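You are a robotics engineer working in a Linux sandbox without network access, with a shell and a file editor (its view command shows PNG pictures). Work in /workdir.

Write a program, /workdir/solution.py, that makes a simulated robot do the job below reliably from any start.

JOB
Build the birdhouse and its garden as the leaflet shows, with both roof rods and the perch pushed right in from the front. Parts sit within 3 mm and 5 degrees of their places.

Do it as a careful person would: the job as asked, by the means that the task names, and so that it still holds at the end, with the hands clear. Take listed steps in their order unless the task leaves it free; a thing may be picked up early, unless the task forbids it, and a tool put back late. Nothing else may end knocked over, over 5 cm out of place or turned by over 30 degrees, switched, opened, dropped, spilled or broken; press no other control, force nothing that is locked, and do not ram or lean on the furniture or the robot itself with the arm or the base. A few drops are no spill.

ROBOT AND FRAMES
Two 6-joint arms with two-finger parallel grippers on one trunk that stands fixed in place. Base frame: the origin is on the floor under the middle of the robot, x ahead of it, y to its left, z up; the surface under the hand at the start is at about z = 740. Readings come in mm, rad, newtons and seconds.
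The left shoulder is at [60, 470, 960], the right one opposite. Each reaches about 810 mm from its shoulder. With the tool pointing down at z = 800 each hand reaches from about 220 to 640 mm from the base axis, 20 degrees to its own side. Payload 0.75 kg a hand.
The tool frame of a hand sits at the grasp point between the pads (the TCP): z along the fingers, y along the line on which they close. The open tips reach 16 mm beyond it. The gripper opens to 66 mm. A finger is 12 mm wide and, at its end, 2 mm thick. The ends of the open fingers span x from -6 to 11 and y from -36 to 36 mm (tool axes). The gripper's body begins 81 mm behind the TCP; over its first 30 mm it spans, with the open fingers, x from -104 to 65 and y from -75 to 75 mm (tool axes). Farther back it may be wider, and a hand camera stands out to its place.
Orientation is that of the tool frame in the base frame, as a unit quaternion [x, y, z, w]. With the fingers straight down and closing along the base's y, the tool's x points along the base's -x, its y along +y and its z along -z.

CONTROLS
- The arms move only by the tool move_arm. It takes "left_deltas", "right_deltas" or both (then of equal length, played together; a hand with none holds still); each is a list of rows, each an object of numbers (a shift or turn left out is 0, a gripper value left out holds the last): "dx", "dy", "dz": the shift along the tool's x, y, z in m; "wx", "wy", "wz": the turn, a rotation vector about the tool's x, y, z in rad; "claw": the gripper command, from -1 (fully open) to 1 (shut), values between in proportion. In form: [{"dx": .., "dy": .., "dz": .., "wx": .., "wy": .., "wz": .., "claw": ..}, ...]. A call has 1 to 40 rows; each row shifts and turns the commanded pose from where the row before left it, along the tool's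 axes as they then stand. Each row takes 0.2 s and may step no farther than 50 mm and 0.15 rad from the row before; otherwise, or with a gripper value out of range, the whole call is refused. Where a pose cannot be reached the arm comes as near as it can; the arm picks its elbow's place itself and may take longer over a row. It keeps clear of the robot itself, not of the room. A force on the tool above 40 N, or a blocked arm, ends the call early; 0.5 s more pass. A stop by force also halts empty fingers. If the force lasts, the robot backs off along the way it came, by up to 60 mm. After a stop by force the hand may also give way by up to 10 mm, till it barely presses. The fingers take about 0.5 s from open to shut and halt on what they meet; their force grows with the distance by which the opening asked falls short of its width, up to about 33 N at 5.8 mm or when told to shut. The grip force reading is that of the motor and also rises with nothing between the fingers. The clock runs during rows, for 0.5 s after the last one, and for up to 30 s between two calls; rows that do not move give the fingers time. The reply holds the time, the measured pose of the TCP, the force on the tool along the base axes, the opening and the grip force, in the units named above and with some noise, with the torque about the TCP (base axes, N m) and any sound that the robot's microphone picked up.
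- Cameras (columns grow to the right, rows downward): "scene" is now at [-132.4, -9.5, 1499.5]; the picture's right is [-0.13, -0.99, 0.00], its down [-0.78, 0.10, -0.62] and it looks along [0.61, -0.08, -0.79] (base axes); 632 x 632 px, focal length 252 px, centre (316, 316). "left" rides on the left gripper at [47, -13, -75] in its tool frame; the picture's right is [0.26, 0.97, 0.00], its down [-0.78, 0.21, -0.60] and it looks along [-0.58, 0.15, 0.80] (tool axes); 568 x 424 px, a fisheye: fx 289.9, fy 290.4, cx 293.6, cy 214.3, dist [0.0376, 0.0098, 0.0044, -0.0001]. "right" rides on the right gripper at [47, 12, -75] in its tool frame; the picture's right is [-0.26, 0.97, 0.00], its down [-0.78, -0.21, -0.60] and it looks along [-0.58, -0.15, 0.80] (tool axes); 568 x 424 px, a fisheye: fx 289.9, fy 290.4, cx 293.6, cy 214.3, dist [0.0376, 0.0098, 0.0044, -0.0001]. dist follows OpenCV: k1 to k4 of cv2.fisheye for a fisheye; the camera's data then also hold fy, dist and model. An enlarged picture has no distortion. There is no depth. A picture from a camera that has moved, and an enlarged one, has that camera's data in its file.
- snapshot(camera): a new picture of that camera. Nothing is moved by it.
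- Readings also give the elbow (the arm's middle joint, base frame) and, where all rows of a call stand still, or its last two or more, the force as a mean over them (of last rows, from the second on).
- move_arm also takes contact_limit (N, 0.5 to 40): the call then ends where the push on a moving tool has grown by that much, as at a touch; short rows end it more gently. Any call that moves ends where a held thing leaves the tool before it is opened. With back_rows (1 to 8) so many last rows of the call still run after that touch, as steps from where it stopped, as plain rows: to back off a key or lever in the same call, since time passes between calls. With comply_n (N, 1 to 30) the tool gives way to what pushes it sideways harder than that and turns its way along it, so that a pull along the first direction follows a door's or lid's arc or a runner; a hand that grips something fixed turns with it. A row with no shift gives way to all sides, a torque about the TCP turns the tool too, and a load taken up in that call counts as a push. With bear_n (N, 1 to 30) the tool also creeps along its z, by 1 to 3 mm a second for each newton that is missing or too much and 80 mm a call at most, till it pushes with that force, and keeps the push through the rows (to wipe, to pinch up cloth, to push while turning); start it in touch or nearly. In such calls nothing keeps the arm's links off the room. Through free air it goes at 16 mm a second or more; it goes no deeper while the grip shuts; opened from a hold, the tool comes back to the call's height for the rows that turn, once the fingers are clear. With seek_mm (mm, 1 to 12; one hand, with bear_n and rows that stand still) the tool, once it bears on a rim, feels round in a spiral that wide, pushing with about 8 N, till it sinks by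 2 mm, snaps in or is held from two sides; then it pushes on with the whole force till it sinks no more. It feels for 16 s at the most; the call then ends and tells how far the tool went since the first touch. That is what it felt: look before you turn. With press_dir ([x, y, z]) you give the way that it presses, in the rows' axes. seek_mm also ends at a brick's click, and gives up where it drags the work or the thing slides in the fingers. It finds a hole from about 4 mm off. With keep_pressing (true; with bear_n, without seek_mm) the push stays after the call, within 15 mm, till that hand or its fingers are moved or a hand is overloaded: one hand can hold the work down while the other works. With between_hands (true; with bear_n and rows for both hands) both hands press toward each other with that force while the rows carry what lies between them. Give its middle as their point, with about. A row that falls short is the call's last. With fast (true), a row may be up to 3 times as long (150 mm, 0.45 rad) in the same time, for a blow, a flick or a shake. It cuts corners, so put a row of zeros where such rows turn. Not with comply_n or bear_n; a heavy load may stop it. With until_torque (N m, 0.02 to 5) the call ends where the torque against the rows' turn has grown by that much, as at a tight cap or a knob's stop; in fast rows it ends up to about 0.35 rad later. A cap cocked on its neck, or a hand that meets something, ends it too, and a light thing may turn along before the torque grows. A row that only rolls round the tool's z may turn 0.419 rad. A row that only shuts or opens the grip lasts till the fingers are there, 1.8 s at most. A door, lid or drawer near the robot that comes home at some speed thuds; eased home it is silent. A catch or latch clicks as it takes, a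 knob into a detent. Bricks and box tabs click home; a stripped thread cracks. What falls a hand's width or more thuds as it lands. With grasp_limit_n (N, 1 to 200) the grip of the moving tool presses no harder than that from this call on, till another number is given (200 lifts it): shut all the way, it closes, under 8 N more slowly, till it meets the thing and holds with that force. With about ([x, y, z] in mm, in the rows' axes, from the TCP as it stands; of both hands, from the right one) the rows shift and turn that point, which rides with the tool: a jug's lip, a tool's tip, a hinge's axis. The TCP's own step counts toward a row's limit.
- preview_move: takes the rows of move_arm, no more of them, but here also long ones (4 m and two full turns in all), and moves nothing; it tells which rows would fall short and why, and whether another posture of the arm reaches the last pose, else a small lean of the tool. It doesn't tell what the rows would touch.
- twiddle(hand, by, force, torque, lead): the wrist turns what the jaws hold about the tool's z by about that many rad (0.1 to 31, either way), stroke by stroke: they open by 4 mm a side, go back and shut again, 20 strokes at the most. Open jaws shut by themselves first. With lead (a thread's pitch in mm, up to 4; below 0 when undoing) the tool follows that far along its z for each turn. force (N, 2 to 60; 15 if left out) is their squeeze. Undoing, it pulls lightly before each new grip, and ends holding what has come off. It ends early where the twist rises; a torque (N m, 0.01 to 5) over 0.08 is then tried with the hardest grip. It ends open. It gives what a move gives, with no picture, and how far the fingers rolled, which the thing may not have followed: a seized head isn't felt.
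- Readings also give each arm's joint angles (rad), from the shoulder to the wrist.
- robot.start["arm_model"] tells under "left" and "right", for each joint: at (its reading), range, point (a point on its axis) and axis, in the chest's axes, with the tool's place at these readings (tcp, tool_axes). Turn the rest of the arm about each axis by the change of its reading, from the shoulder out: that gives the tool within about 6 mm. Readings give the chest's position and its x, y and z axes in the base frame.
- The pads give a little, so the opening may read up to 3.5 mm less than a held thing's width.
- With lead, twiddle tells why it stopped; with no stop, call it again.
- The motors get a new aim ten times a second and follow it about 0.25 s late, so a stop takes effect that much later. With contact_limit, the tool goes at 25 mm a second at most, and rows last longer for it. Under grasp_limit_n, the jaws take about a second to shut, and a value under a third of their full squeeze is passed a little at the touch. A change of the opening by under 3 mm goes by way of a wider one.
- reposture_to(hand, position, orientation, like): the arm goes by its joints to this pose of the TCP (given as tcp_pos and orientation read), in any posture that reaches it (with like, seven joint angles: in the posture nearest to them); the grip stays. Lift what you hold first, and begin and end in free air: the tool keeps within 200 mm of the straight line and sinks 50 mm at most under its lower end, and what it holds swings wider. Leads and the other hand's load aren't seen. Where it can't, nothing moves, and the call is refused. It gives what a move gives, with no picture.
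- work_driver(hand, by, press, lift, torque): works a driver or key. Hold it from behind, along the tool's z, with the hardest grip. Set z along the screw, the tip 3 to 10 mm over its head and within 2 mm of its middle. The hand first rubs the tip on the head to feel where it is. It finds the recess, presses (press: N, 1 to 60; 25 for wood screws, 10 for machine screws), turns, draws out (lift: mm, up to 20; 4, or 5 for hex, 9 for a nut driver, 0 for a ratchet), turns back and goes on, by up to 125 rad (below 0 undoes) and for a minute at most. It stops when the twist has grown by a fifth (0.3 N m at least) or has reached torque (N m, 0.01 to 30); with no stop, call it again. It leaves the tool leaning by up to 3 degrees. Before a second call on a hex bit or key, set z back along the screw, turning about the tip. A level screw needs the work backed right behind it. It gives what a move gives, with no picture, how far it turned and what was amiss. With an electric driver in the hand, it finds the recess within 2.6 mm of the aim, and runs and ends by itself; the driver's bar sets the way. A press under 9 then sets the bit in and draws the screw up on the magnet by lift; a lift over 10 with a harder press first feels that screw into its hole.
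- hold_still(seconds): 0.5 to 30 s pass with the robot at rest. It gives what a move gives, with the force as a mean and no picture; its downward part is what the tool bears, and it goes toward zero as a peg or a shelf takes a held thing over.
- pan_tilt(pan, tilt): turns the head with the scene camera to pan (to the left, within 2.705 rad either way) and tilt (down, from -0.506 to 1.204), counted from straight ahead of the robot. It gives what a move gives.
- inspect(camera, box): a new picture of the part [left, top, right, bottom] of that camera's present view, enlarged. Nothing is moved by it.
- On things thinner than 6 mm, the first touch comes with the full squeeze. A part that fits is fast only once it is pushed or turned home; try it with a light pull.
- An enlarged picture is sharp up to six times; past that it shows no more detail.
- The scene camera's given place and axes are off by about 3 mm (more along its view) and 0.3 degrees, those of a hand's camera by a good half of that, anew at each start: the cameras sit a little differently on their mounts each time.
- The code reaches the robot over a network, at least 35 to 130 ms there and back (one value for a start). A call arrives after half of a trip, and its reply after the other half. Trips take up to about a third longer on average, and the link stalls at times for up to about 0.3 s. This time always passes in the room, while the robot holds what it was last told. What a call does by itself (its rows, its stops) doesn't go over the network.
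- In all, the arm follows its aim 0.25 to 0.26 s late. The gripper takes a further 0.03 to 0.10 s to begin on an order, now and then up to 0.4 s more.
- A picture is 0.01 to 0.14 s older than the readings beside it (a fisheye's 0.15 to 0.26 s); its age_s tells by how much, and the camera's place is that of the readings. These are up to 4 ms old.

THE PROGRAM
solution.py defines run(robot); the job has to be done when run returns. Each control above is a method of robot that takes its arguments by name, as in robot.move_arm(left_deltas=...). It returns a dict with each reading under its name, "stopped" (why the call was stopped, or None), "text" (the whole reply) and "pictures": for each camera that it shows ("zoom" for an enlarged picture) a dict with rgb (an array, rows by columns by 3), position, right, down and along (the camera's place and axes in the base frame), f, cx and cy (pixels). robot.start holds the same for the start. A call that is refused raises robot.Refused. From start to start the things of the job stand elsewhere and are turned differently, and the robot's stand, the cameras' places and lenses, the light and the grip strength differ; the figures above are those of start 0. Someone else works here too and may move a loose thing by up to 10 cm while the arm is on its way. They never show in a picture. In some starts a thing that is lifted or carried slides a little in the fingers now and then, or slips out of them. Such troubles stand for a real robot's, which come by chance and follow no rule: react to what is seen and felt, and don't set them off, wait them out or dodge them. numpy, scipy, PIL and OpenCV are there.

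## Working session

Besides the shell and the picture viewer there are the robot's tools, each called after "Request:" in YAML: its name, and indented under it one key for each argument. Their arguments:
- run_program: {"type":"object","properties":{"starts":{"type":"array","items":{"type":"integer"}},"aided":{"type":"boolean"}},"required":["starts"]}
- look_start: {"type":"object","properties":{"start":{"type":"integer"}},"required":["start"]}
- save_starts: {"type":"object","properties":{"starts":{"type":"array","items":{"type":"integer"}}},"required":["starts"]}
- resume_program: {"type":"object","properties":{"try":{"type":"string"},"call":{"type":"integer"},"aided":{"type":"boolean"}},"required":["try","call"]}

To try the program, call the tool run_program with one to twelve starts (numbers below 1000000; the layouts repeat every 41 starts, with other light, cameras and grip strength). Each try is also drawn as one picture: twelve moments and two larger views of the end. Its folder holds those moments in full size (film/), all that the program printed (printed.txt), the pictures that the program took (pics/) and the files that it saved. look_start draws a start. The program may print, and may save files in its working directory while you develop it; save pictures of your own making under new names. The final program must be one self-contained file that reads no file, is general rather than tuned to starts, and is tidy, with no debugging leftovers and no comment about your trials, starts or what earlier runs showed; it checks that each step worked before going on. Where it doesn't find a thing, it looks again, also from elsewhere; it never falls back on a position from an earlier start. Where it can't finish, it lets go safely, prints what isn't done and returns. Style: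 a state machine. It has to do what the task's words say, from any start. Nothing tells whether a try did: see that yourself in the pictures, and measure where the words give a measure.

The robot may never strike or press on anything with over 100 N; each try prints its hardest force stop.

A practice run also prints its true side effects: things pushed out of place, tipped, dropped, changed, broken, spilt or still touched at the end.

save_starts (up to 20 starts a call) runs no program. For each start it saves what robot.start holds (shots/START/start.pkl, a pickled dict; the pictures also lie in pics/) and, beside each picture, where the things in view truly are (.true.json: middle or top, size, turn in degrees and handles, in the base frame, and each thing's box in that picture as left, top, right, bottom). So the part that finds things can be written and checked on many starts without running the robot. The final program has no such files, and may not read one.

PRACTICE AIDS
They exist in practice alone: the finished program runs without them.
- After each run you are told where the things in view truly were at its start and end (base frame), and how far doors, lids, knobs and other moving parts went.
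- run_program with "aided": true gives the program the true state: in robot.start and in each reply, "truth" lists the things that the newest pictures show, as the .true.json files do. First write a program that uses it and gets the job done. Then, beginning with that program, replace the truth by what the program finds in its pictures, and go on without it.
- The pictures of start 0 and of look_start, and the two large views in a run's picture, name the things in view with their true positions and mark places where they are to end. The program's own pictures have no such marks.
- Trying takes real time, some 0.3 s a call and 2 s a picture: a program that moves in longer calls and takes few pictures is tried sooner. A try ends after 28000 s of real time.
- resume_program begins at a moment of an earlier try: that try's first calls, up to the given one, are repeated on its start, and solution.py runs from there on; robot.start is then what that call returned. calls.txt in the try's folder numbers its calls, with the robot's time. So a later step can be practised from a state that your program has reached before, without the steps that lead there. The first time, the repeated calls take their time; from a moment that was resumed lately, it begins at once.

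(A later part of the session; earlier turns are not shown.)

View /workdir/v/a.png

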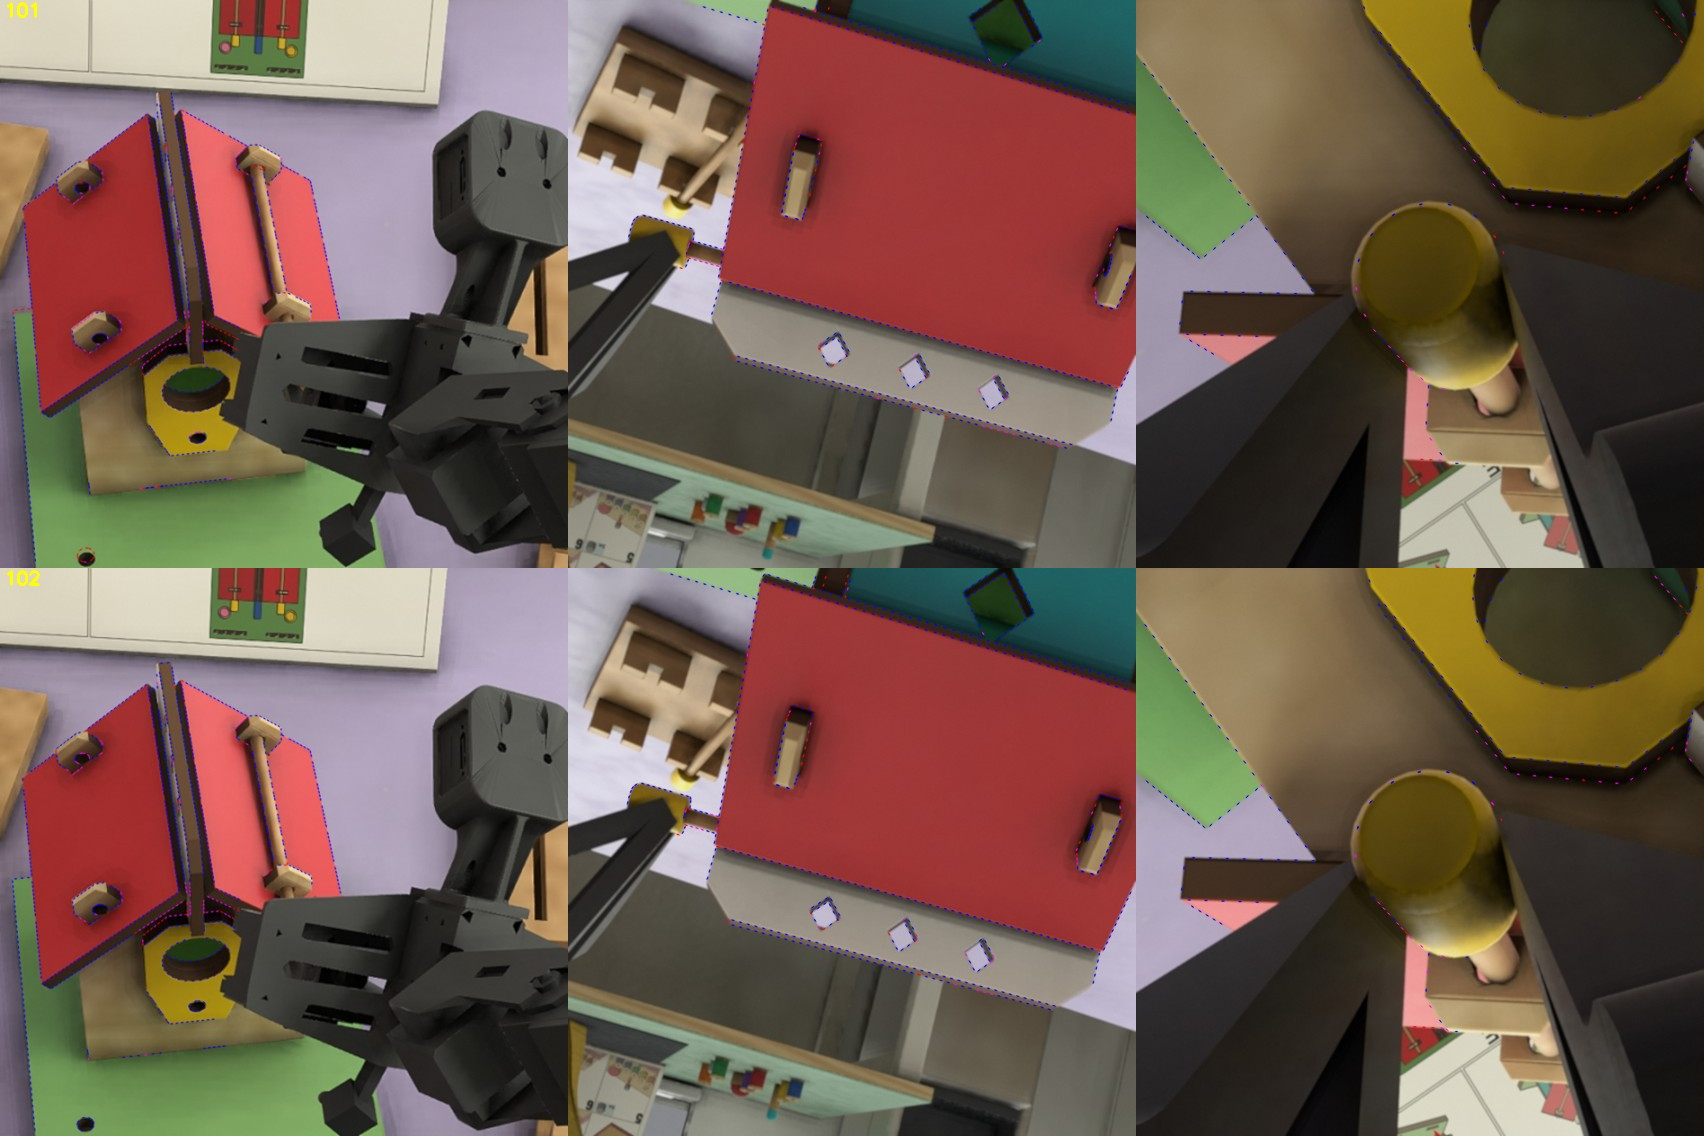

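```bash
cd /workdir && wc -l src/*.py && cat src/c_world.py
```

```text
   138 src/a_geometry.py
   319 src/b_shapes.py
    63 src/c_world.py
   321 src/d_vision.py
   310 src/e_arm.py
   570 src/f_plan.py
   193 src/g_eyes.py
   220 src/h_hands.py
   264 src/i_job.py
  2398 total


# Each holder's load: name, shape and place in the holder.
STOCK = {
    "wall holder": [("plain gable", "plain gable", shift(0, 81, 15)), ("entrance gable", "entrance gable", shift(0, 27, 15)),
                    ("second wall", "wall", shift(0, -27, 15)), ("first wall", "wall", shift(0, -81, 15))],
    "roof holder": [("ridge", "ridge", shift(0, 54, 5)), ("first roof panel", "roof", shift(0, 0, 47)),
                    ("second roof panel", "roof", shift(0, -54, 47))],
    "rod rest": [("first rod", "rod", shift(-45, -50, 25)), ("second rod", "rod", shift(0, -50, 25)),
                 ("perch", "perch", shift(45, 15.5, 25))],
    "garden holder": [("first fence", "fence", shift(0, -75, 15)), ("second fence", "fence", shift(0, -25, 15)),
                      ("pink tulip", "pink tulip", shift(0, 25, 15)), ("yellow tulip", "yellow tulip", shift(0, 75, 15))],
}
LOOSE = ("perch", "pink tulip", "yellow tulip")
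WORK_LOW, WORK_HIGH = np.array([170, -540]), np.array([860, 600])


class World:
    """All bodies, as far as their places are known."""

    def __init__(self):
        self.things = {name: Body(name, SHAPES[name]) for name in ["floor", *STOCK, "leaflet"]}
        for holder, load in STOCK.items():
            for name, shape, place in load:
                self.things[name] = Body(name, SHAPES[shape], *(() if name in LOOSE else (self[holder], place)))
        self.homes = [(SHAPES[shape], self[holder], place) for holder, load in STOCK.items() for _, shape, place in load]
        self.trunk = [Body(name, SHAPES[name], None, shift(y=y))
                      for name, y in (("deck", 0), ("mast", 0), ("shoulder", 470), ("shoulder", -470))]
        self.links = list(self.trunk)
        self.near_edge, self.far_edge = WORK_LOW[0], WORK_HIGH[0]

    def __getitem__(self, name):
        return self.things[name]

    def known(self):
        return [thing for thing in self.things.values() if thing.known]

    def obstacles(self, *without):
        """All that an arm has to keep clear of, but for the other arm."""
        return [thing for thing in self.known() if thing not in without] + self.trunk

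    def group(self, body):
        """The things that move with a body."""
        return [thing for thing in self.things.values() if body in thing.chain()]

    def cast(self, eye, rays, without=()):
        """Distance and colour of what each ray meets first."""
        with np.errstate(divide="ignore"):
            depth = np.where(rays[:, 2] < -0.01, (TABLE_Z - eye[2]) / rays[:, 2], 1e5)
        spots = eye[:2] + rays[:, :2] * depth[:, None]
        colour = np.where(((spots > WORK_LOW) & (spots < WORK_HIGH)).all(1), CLOTH, NOTHING)
        for body in self.known() + self.links:
            if body in without:
                continue
            frame = body.pose
            way = place_of(frame, body.shape.middle) - eye
            clear = way @ way - body.shape.radius ** 2
            near = np.nonzero(rays @ way > (np.sqrt(clear) if clear > 0 else -np.inf))[0]
            if len(near):
                reach, paint = body.shape.cast((eye - frame[:3, 3]) @ frame[:3, :3], rays[near] @ frame[:3, :3])
                first = reach < depth[near]
                depth[near[first]], colour[near[first]] = reach[first], paint[first]
        return depth, colour
```

```bash
cd /workdir && cat src/g_eyes.py
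```

```text
# ---------------------------------------------------------------- looking

BASES = ["floor", *STOCK]
POSE_SLACK = np.array([0.12, 0.12, 0.12, 6])
# The turns after which a thing looks nearly the same.
LOOK_ALIKES = {"floor": [turn(Z, np.pi)], "perch": [about((0, -20, 0), turn(Z, np.pi))]}


def outline(*bodies):
    return np.vstack([carry(body.pose, body.shape.corners) for body in bodies])


def restore(places):
    for body, local in places.items():
        body.local = local


def agreement(things):
    """The share of these things' edges that the last fit found."""
    return sum(thing.seen * thing.match for thing in things) / (sum(thing.seen for thing in things) + 3)


def play_of(thing):
    """How far a thing may have moved since it was last seen."""
    if thing.name in BASES:
        return flat_doubt(2, 1)
    if thing.parent is None:
        return doubt(2.5, 5, thing.shape.middle)
    if thing.parent.name in BASES:
        return doubt(1 + thing.shape.axis * (0, 2, 0), 2 if thing.shape.axis.any() else (2.5, 1, 1))
    to_thing = adjoint(inverse(thing.local))
    return to_thing @ doubt((2, 1, 2), (1.5, 4, 1.5), PAD) @ to_thing.T


def stances(body):
    """The poses, but for place and heading, in which a thing may rest on the table."""
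    upright = shift(z=[TABLE_Z - body.shape.low[2]])
    if body.name in BASES:
        return upright
    return np.concatenate([lying(body.shape)] + [upright] * 2 * (KINDS[body.shape] is TULIP))


def propped(body, most_tilt):
    """Stances of a part that are tilted at random, with their lowest point on the table or on a base."""
    count = 1000
    frames = (turn(X, RANDOM.uniform(0, 1, count) ** 1.5 * most_tilt * DEG) @ turn(Z, RANDOM.uniform(-np.pi, np.pi, count))
              @ RANDOM.choice(stances(body), count))
    levels = TABLE_Z + RANDOM.choice([0, 0, 0, 10, 15, 18], count)
    return shift(z=levels - carry(frames, probes(body.shape))[..., 2].min(1)) @ frames


class Eyes:
    """Keeps the world's model in step with what the three cameras show."""

    def __init__(self, robot, world):
        self.robot, self.world = robot, world
        picture = robot.start["pictures"]["scene"]
        self.scene = Camera("scene", picture, None, picture_pose(picture))

    def view(self, camera, points, margin=12):
        reply = self.robot.inspect(camera=camera.name, box=camera.box(points, margin))
        return View(reply["pictures"]["zoom"], camera)

    def overview(self):
        return self.view(self.scene, [(x, y, TABLE_Z) for x in (230, 800) for y in (-470, 560)])

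    def look(self, thing, base, points, arms=(), margin=15):
        """Fits a thing, a base near it and the arms' hands to new pictures of these points."""
        views = [self.view(self.scene, points, margin + 25)] + [self.view(arm.camera, points, margin) for arm in arms]
        around = [] if base is None else [other for other in self.world.group(base) if other is not thing]
        doubts = {} if base is None else {base: play_of(base)}
        doubts.update({arm.hand: arm.hand_doubt() for arm in arms})
        doubts[thing] = play_of(thing)
        sought = list(doubts)
        doubts.update({other: doubt(0.35, (0.6 if other.shape.axis.any() else 2.2, 0.4, 0.4)) for other in around if other is not base})
        before, best = {body: body.local for body in doubts}, (0.4, None)
        alike = LOOK_ALIKES.get(thing.name, []) if thing.parent is None and thing is not base else []
        for widen, (index, twist) in itertools.product((1, 3, 7), enumerate([np.eye(4), *alike])):
            if index == 0 and best[0] > 0.72:
                break
            thing.local = thing.local @ twist
            fit(self.world, views, [thing] + around,
                {body: covariance * (widen ** 2 if body in sought else 1) for body, covariance in doubts.items()})
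            merit = min(agreement([thing]), agreement([thing] + around)) - 0.012 * widen
            if merit > best[0]:
                best = (merit, {body: (body.local, body.covariance) for body in sought})
                for other in around:
                    other.sighted = other.pose if other.match > 0.55 or other.seen < 30 else None
            restore(before)
        if best[1] is None:
            raise Unseen(thing)
        for body, (local, covariance) in best[1].items():
            body.local, body.covariance = local, covariance
        for arm in arms:
            arm.learn()

    def plausible(self, body, poses):
        """Which poses have the thing on the table, and neither up in the air nor inside another."""
        middles = place_of(poses, body.shape.middle)
        gaps = clearance(body.shape, poses, [thing for thing in self.world.known() if body not in thing.chain()], False)
        resting = middles[:, 2] < place_of(stances(body), body.shape.middle)[:, 2].max() + 4
        sunk = (carry(poses, probes(body.shape))[..., 2].min(1) < TABLE_Z - 3) | (gaps < -2.5)
        return (resting | (gaps < 5)) & ~sunk & ((middles[:, :2] > WORK_LOW) & (middles[:, :2] < WORK_HIGH)).all(1)

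    def leads(self, body, view, most_tilt):
        """The poses of a thing that suit the colours in a view best, and its usual places near them."""
        world = self.world
        search = Search(world, view, body, world.group(body))
        guesses = search.guesses(stances(body) if body.name in BASES else propped(body, most_tilt), 12000 if most_tilt else 4000)
        homes = [base.pose @ place for shape, base, place in world.homes if shape is body.shape and base.known]
        guesses = np.concatenate([np.reshape(homes, (-1, 4, 4)), guesses])
        guesses = guesses[self.plausible(body, guesses)][:2500]
        spread = doubt(np.array([1, 1, 0]) * body.shape.radius / 10, (most_tilt / 10, most_tilt / 10, 10))
        leads = search.best(guesses, spread, 6) if len(guesses) else []
        log("find", body.name, [(int(a), round(float(c), 2), f[:3, 3].round().tolist(), int(heading(f) / DEG)) for a, c, f in leads[:3]])  #DBG
        frames = []
        for gain, share, frame in leads:
            if gain > 0.6 * leads[0][0] and share > 0.25 and not any(np.allclose(frame, other, 0, POSE_SLACK) for other in frames):
                frames.append(frame)
        twins = [frame @ twist for frame in frames[:1] for twist in LOOK_ALIKES.get(body.name, [])]
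        return frames + twins + [home for home in homes
                                 if any(norm(place_of(home - frame, body.shape.middle)) < 30 for frame in frames)]

    def find(self, body, view):
        """Seeks a thing anywhere in a view by its colours, then tries the best places by its edges in close-ups."""
        note("find", self, body, view)  #DBG
        before, is_base = (body.parent, body.local), body.name in BASES
        body.parent, body.local = None, np.eye(4)
        things = self.world.group(body)
        nominal = {thing: thing.local for thing in things}
        doubts = {thing: play_of(thing) for thing in things}
        doubts[body] = flat_doubt(body.shape.radius / 25, 3) if is_base else 2 * play_of(body)
        best, close_up, aim = (0.5, None, nominal), None, np.zeros(3)
        for most_tilt in (0,) if is_base else (0, 85):
            for frame in self.leads(body, view, most_tilt) if best[0] < 0.75 else []:
                restore({**nominal, body: frame})
                if norm(body.middle - aim) > 30:
                    if best[0] > 0.65:
                        continue
                    close_up, aim = self.view(view.camera, outline(*things), 25), body.middle
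                fit(self.world, [close_up], things, doubts)
                ray = unit(body.middle - view.camera.pose[:3, 3])
                frames = pose(np.outer([0] if is_base else [0, -3, 3, -6, 6, -9, 9], ray)) @ body.pose
                frames = frames[self.plausible(body, frames)]
                if agreement(things) > best[0] and len(frames):
                    best = (agreement(things), close_up, {**nominal, body: frames[0]})
        restore(best[2])
        if best[1] is None:
            body.parent, body.local = before
        else:  #DBG
            log("found", body.name, body.middle, heading(body.pose) / DEG, best[0])  #DBG
        return best[1]

    def find_table(self, view):
        """Finds the table's near edge and the leaflet, which stands square to it."""
        xs, ys = np.arange(190, 860, 3), np.arange(-330, 360, 3)
        pixels = view.pixels(carry(inverse(self.scene.pose), shift(xs[:, None], ys, TABLE_Z)[..., :3, 3]))
        cloth, paper = view.likeness(pixels, CLOTH) - view.likeness(pixels, ROBOT), view.likeness(pixels, PRINT) - 0.45
        near = np.argmin(np.cumsum(cloth.mean(1) - 0.3)[xs < 420])
        far = np.argmin(np.cumsum(paper[:, np.abs(ys) < 150].mean(1))[:-6])
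        middle = np.argmax(np.convolve(paper[far + 1:far + 6].mean(0), np.ones(140), "same"))
        self.world.near_edge, self.world.far_edge = xs[near], xs[far] - 3
        self.world["leaflet"].local = shift(self.world.far_edge, ys[middle], TABLE_Z)
        log("table", xs[near], xs[far], ys[middle])  #DBG

    def survey(self):
        """Finds the table's edges, the floor and the holders, and levels the scene camera on them."""
        world, view = self.world, self.overview()
        self.find_table(view)
        close_ups = [close_up for name in BASES if (close_up := self.find(world[name], view))]
        if len(close_ups) < 3:
            raise Setback("the kit is not to be seen")
        things = [thing for thing in world.known() if thing.name != "leaflet"]
        to_camera = adjoint(inverse(self.scene.pose) @ pose(outline(*things).mean(0)))
        doubts = {self.scene: to_camera @ doubt((0, 0, 4), (0.3, 0.3, 0)) @ to_camera.T}
        fit(world, close_ups, things, {**doubts, **{thing: play_of(thing) for thing in things}})

    def review(self):
        """Checks in an overview that the loose things are where they were, and seeks those that are not."""
        world, view = self.world, self.overview()
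        for body in [thing for thing in world.things.values() if thing.parent is None and thing.name != "leaflet"]:
            if body.known:
                things, local = world.group(body), body.local
                note("quiet", True)  #DBG
                fit(world, [view], things, {body: play_of(body) / 4})
                note("quiet", False)  #DBG
                note("row", "review", (body.name, sum(thing.seen for thing in things), agreement(things)))  #DBG
                moved, body.local = norm((body.local - local)[:3, 3]), local
                seen = sum(thing.seen for thing in things)
                if seen < 6 or (agreement(things) > 0.45 * seen / (seen + 3) and moved < 4):
                    continue
                log("review doubts", body.name, sum(thing.seen for thing in things), agreement(things), moved)  #DBG
            self.find(body, view)
```

```bash
cd /workdir && cat src/h_hands.py src/i_job.py
```

```text
# ---------------------------------------------------------------- handling

PECKS = 9
PUSHES = (2.5, 5, 9, 14)


class Bench:
    """The two arms and their eyes: the skills that the job is made of."""

    def __init__(self, robot):
        self.world = World()
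        self.arms = left, right = Arm(robot, "left"), Arm(robot, "right")
        left.other, right.other = right, left
        self.world.links += [*left.limbs, *left.fingers, *right.limbs, *right.fingers]
        self.eyes = Eyes(robot, self.world)
        self.floor = self.world["floor"]

    def travel(self, arm, joints):
        if np.abs(joints - arm.joints).max() > 0.02:
            arm.follow(arm.paced(route(self.world, arm, joints), 36))

    def stand_aside(self, arm):
        """Draws an arm in and swings it out of the scene camera's view of the table."""
        self.travel(arm, np.array([0.45 * arm.sign, -0.45, 1.95, 0, 1.45, 0]))

    def watch(self, arm, postures=()):
        """Sets an idle arm aside with its camera on the house, clear of the other arm in these postures."""
        ghosts = [ghost for joints in postures for ghost in arm.other.ghosts(joints)]
        joints = vantage(self.world, arm, place_of(self.floor.pose, (0, 10, 60)), 400, 1.8 * arm.sign, 0.5, more=ghosts)
        if np.abs(joints - arm.joints).max() > 0.15 or room(self.world, arm, arm.joints[None], ghosts)[0] < 10:
            self.travel(arm, joints)
        if arm.held is None and arm.gap < WIDEST - 5:
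            arm.grip(WIDEST)

    def peer(self, arm, target, distance, elevation, roll=0.0):
        """Has a hand's camera look at a point from the side of its own shoulder."""
        toward = arm.shoulder[:3, 3] - target
        self.travel(arm, vantage(self.world, arm, target, distance, np.arctan2(toward[1], toward[0]), elevation, roll))

    def calibrate(self, arm):
        """Looks at the things on an arm's side in several postures, from high up at first."""
        far, near = ("wall holder", "garden holder") if arm.sign > 0 else ("roof holder", "rod rest")
        views = [("floor", 400, 1.0, 0), (far, 380, 1.1, 0.8), (near, 290, 1.4, -1.5), ("floor", 280, 1.1, 2.2)]
        for name, *viewpoint in views[len(arm.sightings):]:
            base = self.world[name]
            points = outline(*self.world.group(base))
            self.peer(arm, points.mean(0), *viewpoint)
            self.eyes.look(base, base, points, [arm], 40)

    def examine(self, arm, part):
        """Looks at a thing that a hand is about to grip, with the base that it stands on or near."""
        if part is arm.other.held:
            return self.eyes.look(part, None, outline(part), self.arms)
        bases = [self.world[name] for name in BASES if self.world[name].known]
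        distances = [base.shape.distance(carry(inverse(base.pose), [part.middle]))[0] for base in bases]
        base = part.parent or (bases[np.argmin(distances)] if min(distances) < 60 else None)
        return self.eyes.look(part, base, outline(part), [arm], 15 if base is None else 45)

    def grasp(self, plan):
        """Closes in on a thing, looking as often as is needed, and grips it."""
        arm, part = plan.arm, plan.part

        def pads_to_go():
            return place_of(part.pose @ plan.grip, PAD) - place_of(arm.hand.pose, PAD)

        def surprise():
            expected = pads_to_go()
            self.examine(arm, part)
            log("  surprise", pads_to_go() - expected)  #DBG
            if norm(pads_to_go() - expected) > 20:
                raise Setback(f"the {part.name} has moved")
            return norm(pads_to_go() - expected)

        if plan.opening < arm.gap - 3:
            arm.grip(plan.opening)
        self.travel(arm, arm.solve(part.pose @ plan.grip @ shift(z=-STANDOFF), plan.flip))
        if abs(plan.opening - arm.gap) > 0.7:
            arm.grip(plan.opening)
        narrow = plan.opening - plan.width < 5
        if surprise() > (1.5 if narrow else 3):
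            arm.glide(part.pose @ plan.grip @ shift(z=-14 if narrow else -32))
            surprise()
        tool = part.pose @ plan.grip
        arm.way_back = tool @ shift(z=-STANDOFF)
        if narrow:
            for aside in (0, 1.3, -1.3, 2.6, -2.6):
                arm.settle(tool @ shift(0, aside, -9), 1, 2)
                arm.press(tool @ shift(0, aside, 0.5), tool[:3, 2], 4, 0)
                if pads_to_go() @ tool[:3, 2] < 2.5:
                    break
        else:
            arm.settle(tool @ shift(z=-18 if part.shape.axis.any() else -28), min((plan.opening - plan.width) / 5, 2.2))
            arm.settle(tool, 1.3)
        if norm(pads_to_go()) > 3.7:
            raise Setback(f"the fingers are held up short of the {part.name}")
        arm.grip(0)
        log("gripped", part.name, arm.gap, pads_to_go())  #DBG
        if not plan.width - 4 < arm.gap < plan.width + 2.5:
            raise Setback(f"the fingers missed the {part.name}")

    def take(self, plan):
        """Grips a part; the pads square it up between them."""
        arm, part = plan.arm, plan.part
        self.grasp(plan)
        offset = step_of(about(-PAD, inverse(arm.hand.pose) @ part.pose @ plan.grip)) * (1, 0, 1, 0, 1, 0)
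        part.parent, part.local = arm.hand, about(PAD, nudge(offset)) @ inverse(plan.grip)
        arm.held, arm.way_back = part, None

    def draw_out(self, arm, way, distance):
        start = arm.hand.pose
        arm.glide(pose(14 * way) @ start, speed=6, gain=0)
        arm.glide(pose(distance * way) @ start)

    def hand_over(self, giving, held_out, taking):
        self.travel(giving.arm, held_out)
        self.take(taking)
        giving.arm.held = None
        self.let_go(giving.arm, giving.opening)
        self.watch(giving.arm)

    def bring(self, arm, seat, twin, flip):
        """Carries the held part to where it hovers before its seat."""
        arm.held.local = arm.held.local @ inverse(twin)
        joints = arm.solve(seat.pose_at([seat.hover, 0]) @ inverse(arm.held.local), flip)
        self.watch(arm.other, joints)
        self.travel(arm, joints[0])

    def oversee(self, part, seat):
        """Looks at a part and its seat with all cameras that have them in view."""
        points = np.vstack([outline(part), carry(seat.pose_at(0), part.shape.corners)])
        arms = [arm for arm in self.arms if arm.held is part or unit(place_of(inverse(arm.camera.pose), part.middle))[2] > 0.6]
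        self.eyes.look(part, seat.base, points, arms, max(60 - part.shape.radius, 15))
        log("  miss", seat.name, np.array(seat.miss(part.pose, KINDS[part.shape].noses)) / (1, 1, DEG), step_of(inverse(seat.pose_at(0)) @ part.pose) / np.repeat([1, DEG], 3), "pad", place_of(inverse(part.local), PAD))  #DBG

    def insert(self, arm, seat):
        """Pecks the held part through each narrow place of its way in, then pushes it home."""
        part, tries, hold = arm.held, Counter(), arm.held.local

        def tool(depth):
            return seat.pose_at(depth) @ inverse(part.local)

        def miss():
            return seat.miss(part.pose, KINDS[part.shape].noses)

        def look():
            self.oversee(part, seat)
            slide = step_of(about(-PAD, part.local @ inverse(hold)))
            if miss()[0] > seat.gates[0] + 2 and (norm(slide[:3]) > 5 or norm(slide[3:]) > 7 * DEG):
                raise Setback(f"the {part.name} has slid in the fingers")
            arm.way_back = tool(seat.hover)
            return part.middle

        def line_up(depth, tolerance):
            for _ in range(3):
                out, aside, turned_by = miss()
                if abs(out - depth) > 2.2 or aside > tolerance or turned_by > 1.2 * tolerance * DEG:
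                    arm.glide(tool(depth), speed=14 if out > depth + 20 else 7, gain=0.5)

        seen_at = look()
        if miss()[0] > seat.gates[0] and miss()[1] > 4:
            line_up(max(miss()[0], seat.hover - 6), 4)
        while tries[None] < len(PUSHES):
            gate = next((gate for gate in seat.gates if miss()[0] > gate - 1.7), None)
            tries[gate] += 1
            if gate is None:
                arm.press(tool(-PUSHES[tries[None] - 1]), seat.way, 6, 0.3)
                seen_at = look()
                if miss()[0] < 0.9:
                    return
                continue
            if tries[gate] > PECKS:
                raise Setback(f"the {part.name} does not go in")
            if tries[gate] > 1:
                arm.glide(pose(seat.way * (gate + 3 - miss()[0])) @ arm.hand.pose, speed=7, gain=0)
            if tries[gate] > 1 or miss()[0] > gate + 1:
                line_up(gate + 3, 2)
                if tries[gate] > 1 or norm(part.middle - seen_at) > 24:
                    seen_at = look()
                line_up(gate + 3, 0.7)
            arm.press(tool(gate - 5), seat.way, 4, 0.3)
            log("  peck", gate, tries[gate], np.array(miss()) / (1, 1, DEG))  #DBG
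            if seat.way[2] < 0.5:
                seen_at = look()

    def let_go(self, arm, gap, base=None):
        """Takes the push off, opens the fingers to a gap and draws them back."""
        if arm.held is not None:
            arm.held.attach(base)
            arm.held = None
        arm.follow(arm.joints[None], 0, comply_n=30)
        arm.grip(gap)
        arm.way_back = arm.hand.pose @ shift(z=-STANDOFF)
        self.back_off(arm)

    def set_down(self, arm):
        self.travel(arm, plan_setting_down(self.world, arm))
        self.let_go(arm, arm.gap + 10)

    def back_off(self, arm):
        goal, arm.way_back = arm.way_back, None
        if goal is not None:
            arm.glide(goal)

    def drag(self, plan):
        """Slides the floor along a way, looking every few centimetres how it follows."""
        arm, floor = plan.arm, self.floor
        self.grasp(plan)
        arm.way_back = None
        for piece in np.array_split(plan.seat, (len(plan.seat) + 2) // 3):
            hold = flattened(inverse(floor.pose) @ arm.hand.pose @ inverse(plan.grip)) @ plan.grip
            arm.glide(*(piece @ hold), speed=10, gain=0)
            lag = (piece[-1] @ hold - arm.hand.pose)[:2, 3]
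            if 4 < norm(lag) < 18:
                arm.glide(shift(*lag) @ piece[-1] @ hold, speed=10, gain=0)
            floor.local = floor.pose @ flattened(inverse(floor.pose) @ arm.hand.pose @ inverse(hold))
            self.eyes.look(floor, floor, outline(floor), [arm])
            log("  dragged", floor.pose[:2, 3], heading(floor.pose) / DEG, "off", step_of(inverse(piece[-1]) @ floor.pose) / np.repeat([1, DEG], 3))  #DBG
            if arm.gap < plan.width - 4:
                raise Setback("the floor slipped from the fingers")
        self.let_go(arm, plan.opening)
# ---------------------------------------------------------------- the job

EASY = 2.5
FIRST_ROD = 7
MOST_SETBACKS, MOST_DRAGS, MOST_STATES = 9, 14, 400


class Job:
    """The state machine. Each state is a method that returns the next one; a setback leads to `recover`."""

    def __init__(self, robot):
        self.bench = Bench(robot)
        self.world, self.arms, self.eyes = self.bench.world, self.bench.arms, self.bench.eyes
        self.steps = leaflet_steps(self.world["floor"])
        self.seats = [seat for step in self.steps for seat in step]
        self.world.homes += [(seat.shape, seat.base, seat.local) for seat in self.seats]
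        self.plan, self.trouble, self.failures = None, None, []
        self.counts = Counter()
        self.bearable = -1

    def run(self, state):
        for _ in range(MOST_STATES):
            note("state", self, state.__name__)  #DBG
            try:
                state = state()
            except Setback as trouble:
                print(f"{state.__name__}: {trouble}")
                log("SETBACK", state.__name__, trouble)  #DBG
                self.counts["setbacks"] += 1
                self.trouble, state = trouble, self.recover
            if state is None or self.counts["setbacks"] > MOST_SETBACKS:
                break
        self.finish()

    def parts_for(self, seat):
        if seat.part is not None:
            return [seat.part]
        return [part for part in self.world.things.values()
                if part.shape is seat.shape and all(other.part is not part for other in self.seats)]

    def work(self):
        """The open seats in their order, each with a part for it."""
        pairs = {}
        for seat in self.seats:
            if not seat.done:
                pairs[next(part for part in self.parts_for(seat) if part not in pairs)] = seat
        return list(pairs.items())

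    def choices(self):
        """The parts and open seats of the leaflet's present step."""
        step = next((step for step in self.steps if not all(seat.done for seat in step)), [])
        return [(part, seat) for seat in step if not seat.done for part in self.parts_for(seat)]

    def forget(self, thing):
        thing.parent = thing.local = None
        self.unseat(thing)

    def unseat(self, part):
        for seat in self.seats:
            if seat.part is part:
                seat.part, seat.done = None, False

    def make_room(self):
        plan = self.plan
        self.bench.watch(plan.arm.other, plan.arm.solve(pick_stages(plan.part.pose @ plan.grip), plan.flip))

    def survey(self):
        for arm in self.arms:
            self.bench.stand_aside(arm)
        self.eyes.survey()
        self.counts["surveys"] += 1
        return self.choose

    def calibrate(self):
        for arm in self.arms:
            self.bench.stand_aside(arm.other)
            self.bench.calibrate(arm)
        self.counts["calibrations"] += 1
        return self.choose

    def choose(self):
        """Decides what to move next."""
        self.plan = None
        if not self.counts["surveys"]:
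            return self.survey
        self.eyes.review()
        choices = [(part, seat) for part, seat in self.choices() if part.known]
        if not all(self.world[name].known for name in BASES) or len(choices) < len(self.choices()):
            return self.seek
        if not choices:
            return self.verify
        if not self.counts["calibrations"]:
            return self.calibrate
        self.plan = cheapest(plan_transfer(self.world, self.arms, *choice, self.failures) for choice in choices)
        if self.bearable < np.inf and (self.plan is None or self.plan.cost > self.bearable):
            return self.arrange
        if self.plan is None or self.plan.cost > HANDOVER_COST + 0.5:
            self.plan = cheapest([self.plan] + [plan_relay(self.world, self.arms, *choice, self.failures) for choice in choices])
        if self.plan is None:
            raise Setback(f"no hand can bring the {choices[0][0].name} to its place")
        return self.pick

    def seek(self):
        """Looks for missing things with the arms out of the way, then from the hands' cameras."""
        wanted = [self.world[name] for name in BASES] + [part for part, _ in self.choices()]
        for arm in self.arms:
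            self.bench.stand_aside(arm)
        self.eyes.review()
        for arm, y in itertools.product(self.arms, (280, 40)):
            if all(thing.known for thing in wanted):
                break
            target = np.array([self.world.near_edge + 220, y * arm.sign, TABLE_Z])
            self.bench.stand_aside(arm.other)
            self.bench.peer(arm, target, 400, 1.2, RANDOM.uniform(-1, 1))
            view = self.eyes.view(arm.camera, [target], 250)
            for thing in wanted:
                if thing.local is None:
                    self.eyes.find(thing, view)
        for thing in wanted:
            if not thing.known:
                raise Setback(f"the {thing.name} is nowhere to be seen")
        return self.choose

    def arrange(self):
        """Slides the floor toward where the hands reach the coming seats, clearing tulips from its way first."""
        way, tulips = plan_drag(self.world, self.arms, self.work())
        self.plan = cheapest(plan_parking(self.world, self.arms, tulip, self.failures) for tulip in tulips)
        if self.plan is not None:
            return self.pick
        if not tulips and self.counts["drags"] < MOST_DRAGS:
            self.plan = plan_leg(self.world, self.arms, way, self.failures)
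        if self.plan is None:
            self.bearable = np.inf
            return self.choose
        self.counts["drags"] += 1
        note("plan", self.plan)  #DBG
        self.make_room()
        self.bench.drag(self.plan)
        self.bearable = EASY if len(self.plan.seat) == len(way) else -1
        return self.choose

    def pick(self):
        plan = self.plan
        note("plan", plan)  #DBG
        self.make_room()
        self.bench.take(plan)
        if plan.seat.part is not plan.part:
            self.bench.draw_out(plan.arm, Z, LIFT)
            return self.bring
        self.unseat(plan.part)
        self.counts[plan.seat] += 1
        out, aside, turned_by = plan.seat.miss(plan.part.pose, KINDS[plan.part.shape].noses)
        if aside < 3 and turned_by < 8 * DEG and self.counts[plan.seat] % 3 and not plan.passes_on:
            return self.place
        self.bench.draw_out(plan.arm, plan.seat.way, max(plan.seat.hover - out, 15))
        return self.bring

    def bring(self):
        plan = self.plan
        placing = None if plan.passes_on else plan_placing(self.world, plan.arm, plan.seat)
        if placing is None:
            return self.pass_on
        self.bench.bring(plan.arm, plan.seat, *placing)
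        return self.place

    def pass_on(self):
        """Gives the part to the other hand, which can bring it to its seat."""
        giving = self.plan._replace(grip=inverse(self.plan.part.local))
        taking, held_out = plan_handover(self.world, giving, rate_holds(self.world, self.arms, giving.part, giving.seat))
        if taking is None:
            raise Setback(f"the {giving.part.name} cannot go in as it is held")
        note("plan", taking)  #DBG
        try:
            self.bench.hand_over(giving, held_out, taking)
        finally:
            if taking.arm.held is not None:
                self.plan = taking
        return self.bring

    def place(self):
        plan = self.plan
        self.bench.insert(plan.arm, plan.seat)
        plan.seat.part = plan.part
        self.bench.let_go(plan.arm, min(plan.width + 6, plan.opening), plan.seat.base)
        return self.check

    def measure(self, seat, millimetres, degrees):
        """Looks whether a seat's part sits within these bounds; if not, the seat is open again."""
        seat.done = False
        self.bench.oversee(seat.part, seat)
        if seat.holds(seat.part.pose, millimetres, degrees):
            seat.part.local, seat.done = seat.local, True

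    def check(self):
        """Looks whether the part sits, and whether the boards that the ridge does not yet tie still stand upright."""
        seat, self.plan = self.plan.seat, None
        if seat not in self.seats:
            self.bench.oversee(seat.part, seat)
            return self.choose
        standing = self.seats[:4] if seat in self.seats[:4] else []
        self.measure(seat, 2, 1.5 if standing else 3.5)
        if not seat.done:
            raise Setback(f"the {seat.name} does not sit right")
        log("DONE", seat.name)  #DBG
        self.counts["setbacks"], self.bearable = 0, EASY
        for other in [other for other in standing if other.done and other is not seat]:
            if other.part.sighted is None or not other.holds(other.part.sighted, 2, 1.5):
                self.measure(other, 2, 1.5)
                log("LEANS", other.name, not other.done)  #DBG
        return self.choose

    def verify(self):
        """Measures every part of the finished house; those that others do not lock can still be put right."""
        for arm in sorted(self.arms, key=lambda arm: norm(arm.hand.pose[:3, 3] - self.world["floor"].middle)):
            self.bench.watch(arm)
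        for seat in reversed(self.seats):
            with contextlib.suppress(Unseen):
                self.measure(seat, 2.5, 4.2)
            if not seat.done and seat in self.seats[FIRST_ROD:]:
                return self.choose
        return None

    def recover(self):
        """Gets the hand out of where it is and forgets what has turned out wrong."""
        plan, bench = self.plan, self.bench
        if isinstance(self.trouble, Unseen) and all(arm.held is not self.trouble.thing for arm in self.arms):
            self.counts[self.trouble.thing] += 1
            if self.counts[self.trouble.thing] % 2 == 0:
                self.forget(self.trouble.thing)
        if plan is None:
            return self.choose
        arm = plan.arm
        self.failures.append(plan)
        if arm.held is not None and arm.gap < plan.width - 4:
            self.forget(arm.held)
            arm.held = None
        for each in self.arms:
            if each.held is None and each.shut:
                bench.let_go(each, each.gap + 4.5)
            bench.back_off(each)
        if arm.held is not None:
            self.eyes.review()
            return self.bring
        self.plan = None
        bench.stand_aside(arm)
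        return self.choose

    def finish(self):
        """Takes the hands clear and tells what is not done."""
        for arm in self.arms:
            try:
                self.bench.back_off(arm)
                if arm.held is not None:
                    self.bench.set_down(arm)
                self.bench.stand_aside(arm)
            except Setback as trouble:
                print(f"finish: {trouble}")
        missing = [seat.name for seat in self.seats if not seat.done]
        print("Not done: " + ", ".join(missing) + "." if missing else "The birdhouse and its garden are built.")


def run(robot):
    job = Job(robot)
    job.run(job.survey)
```

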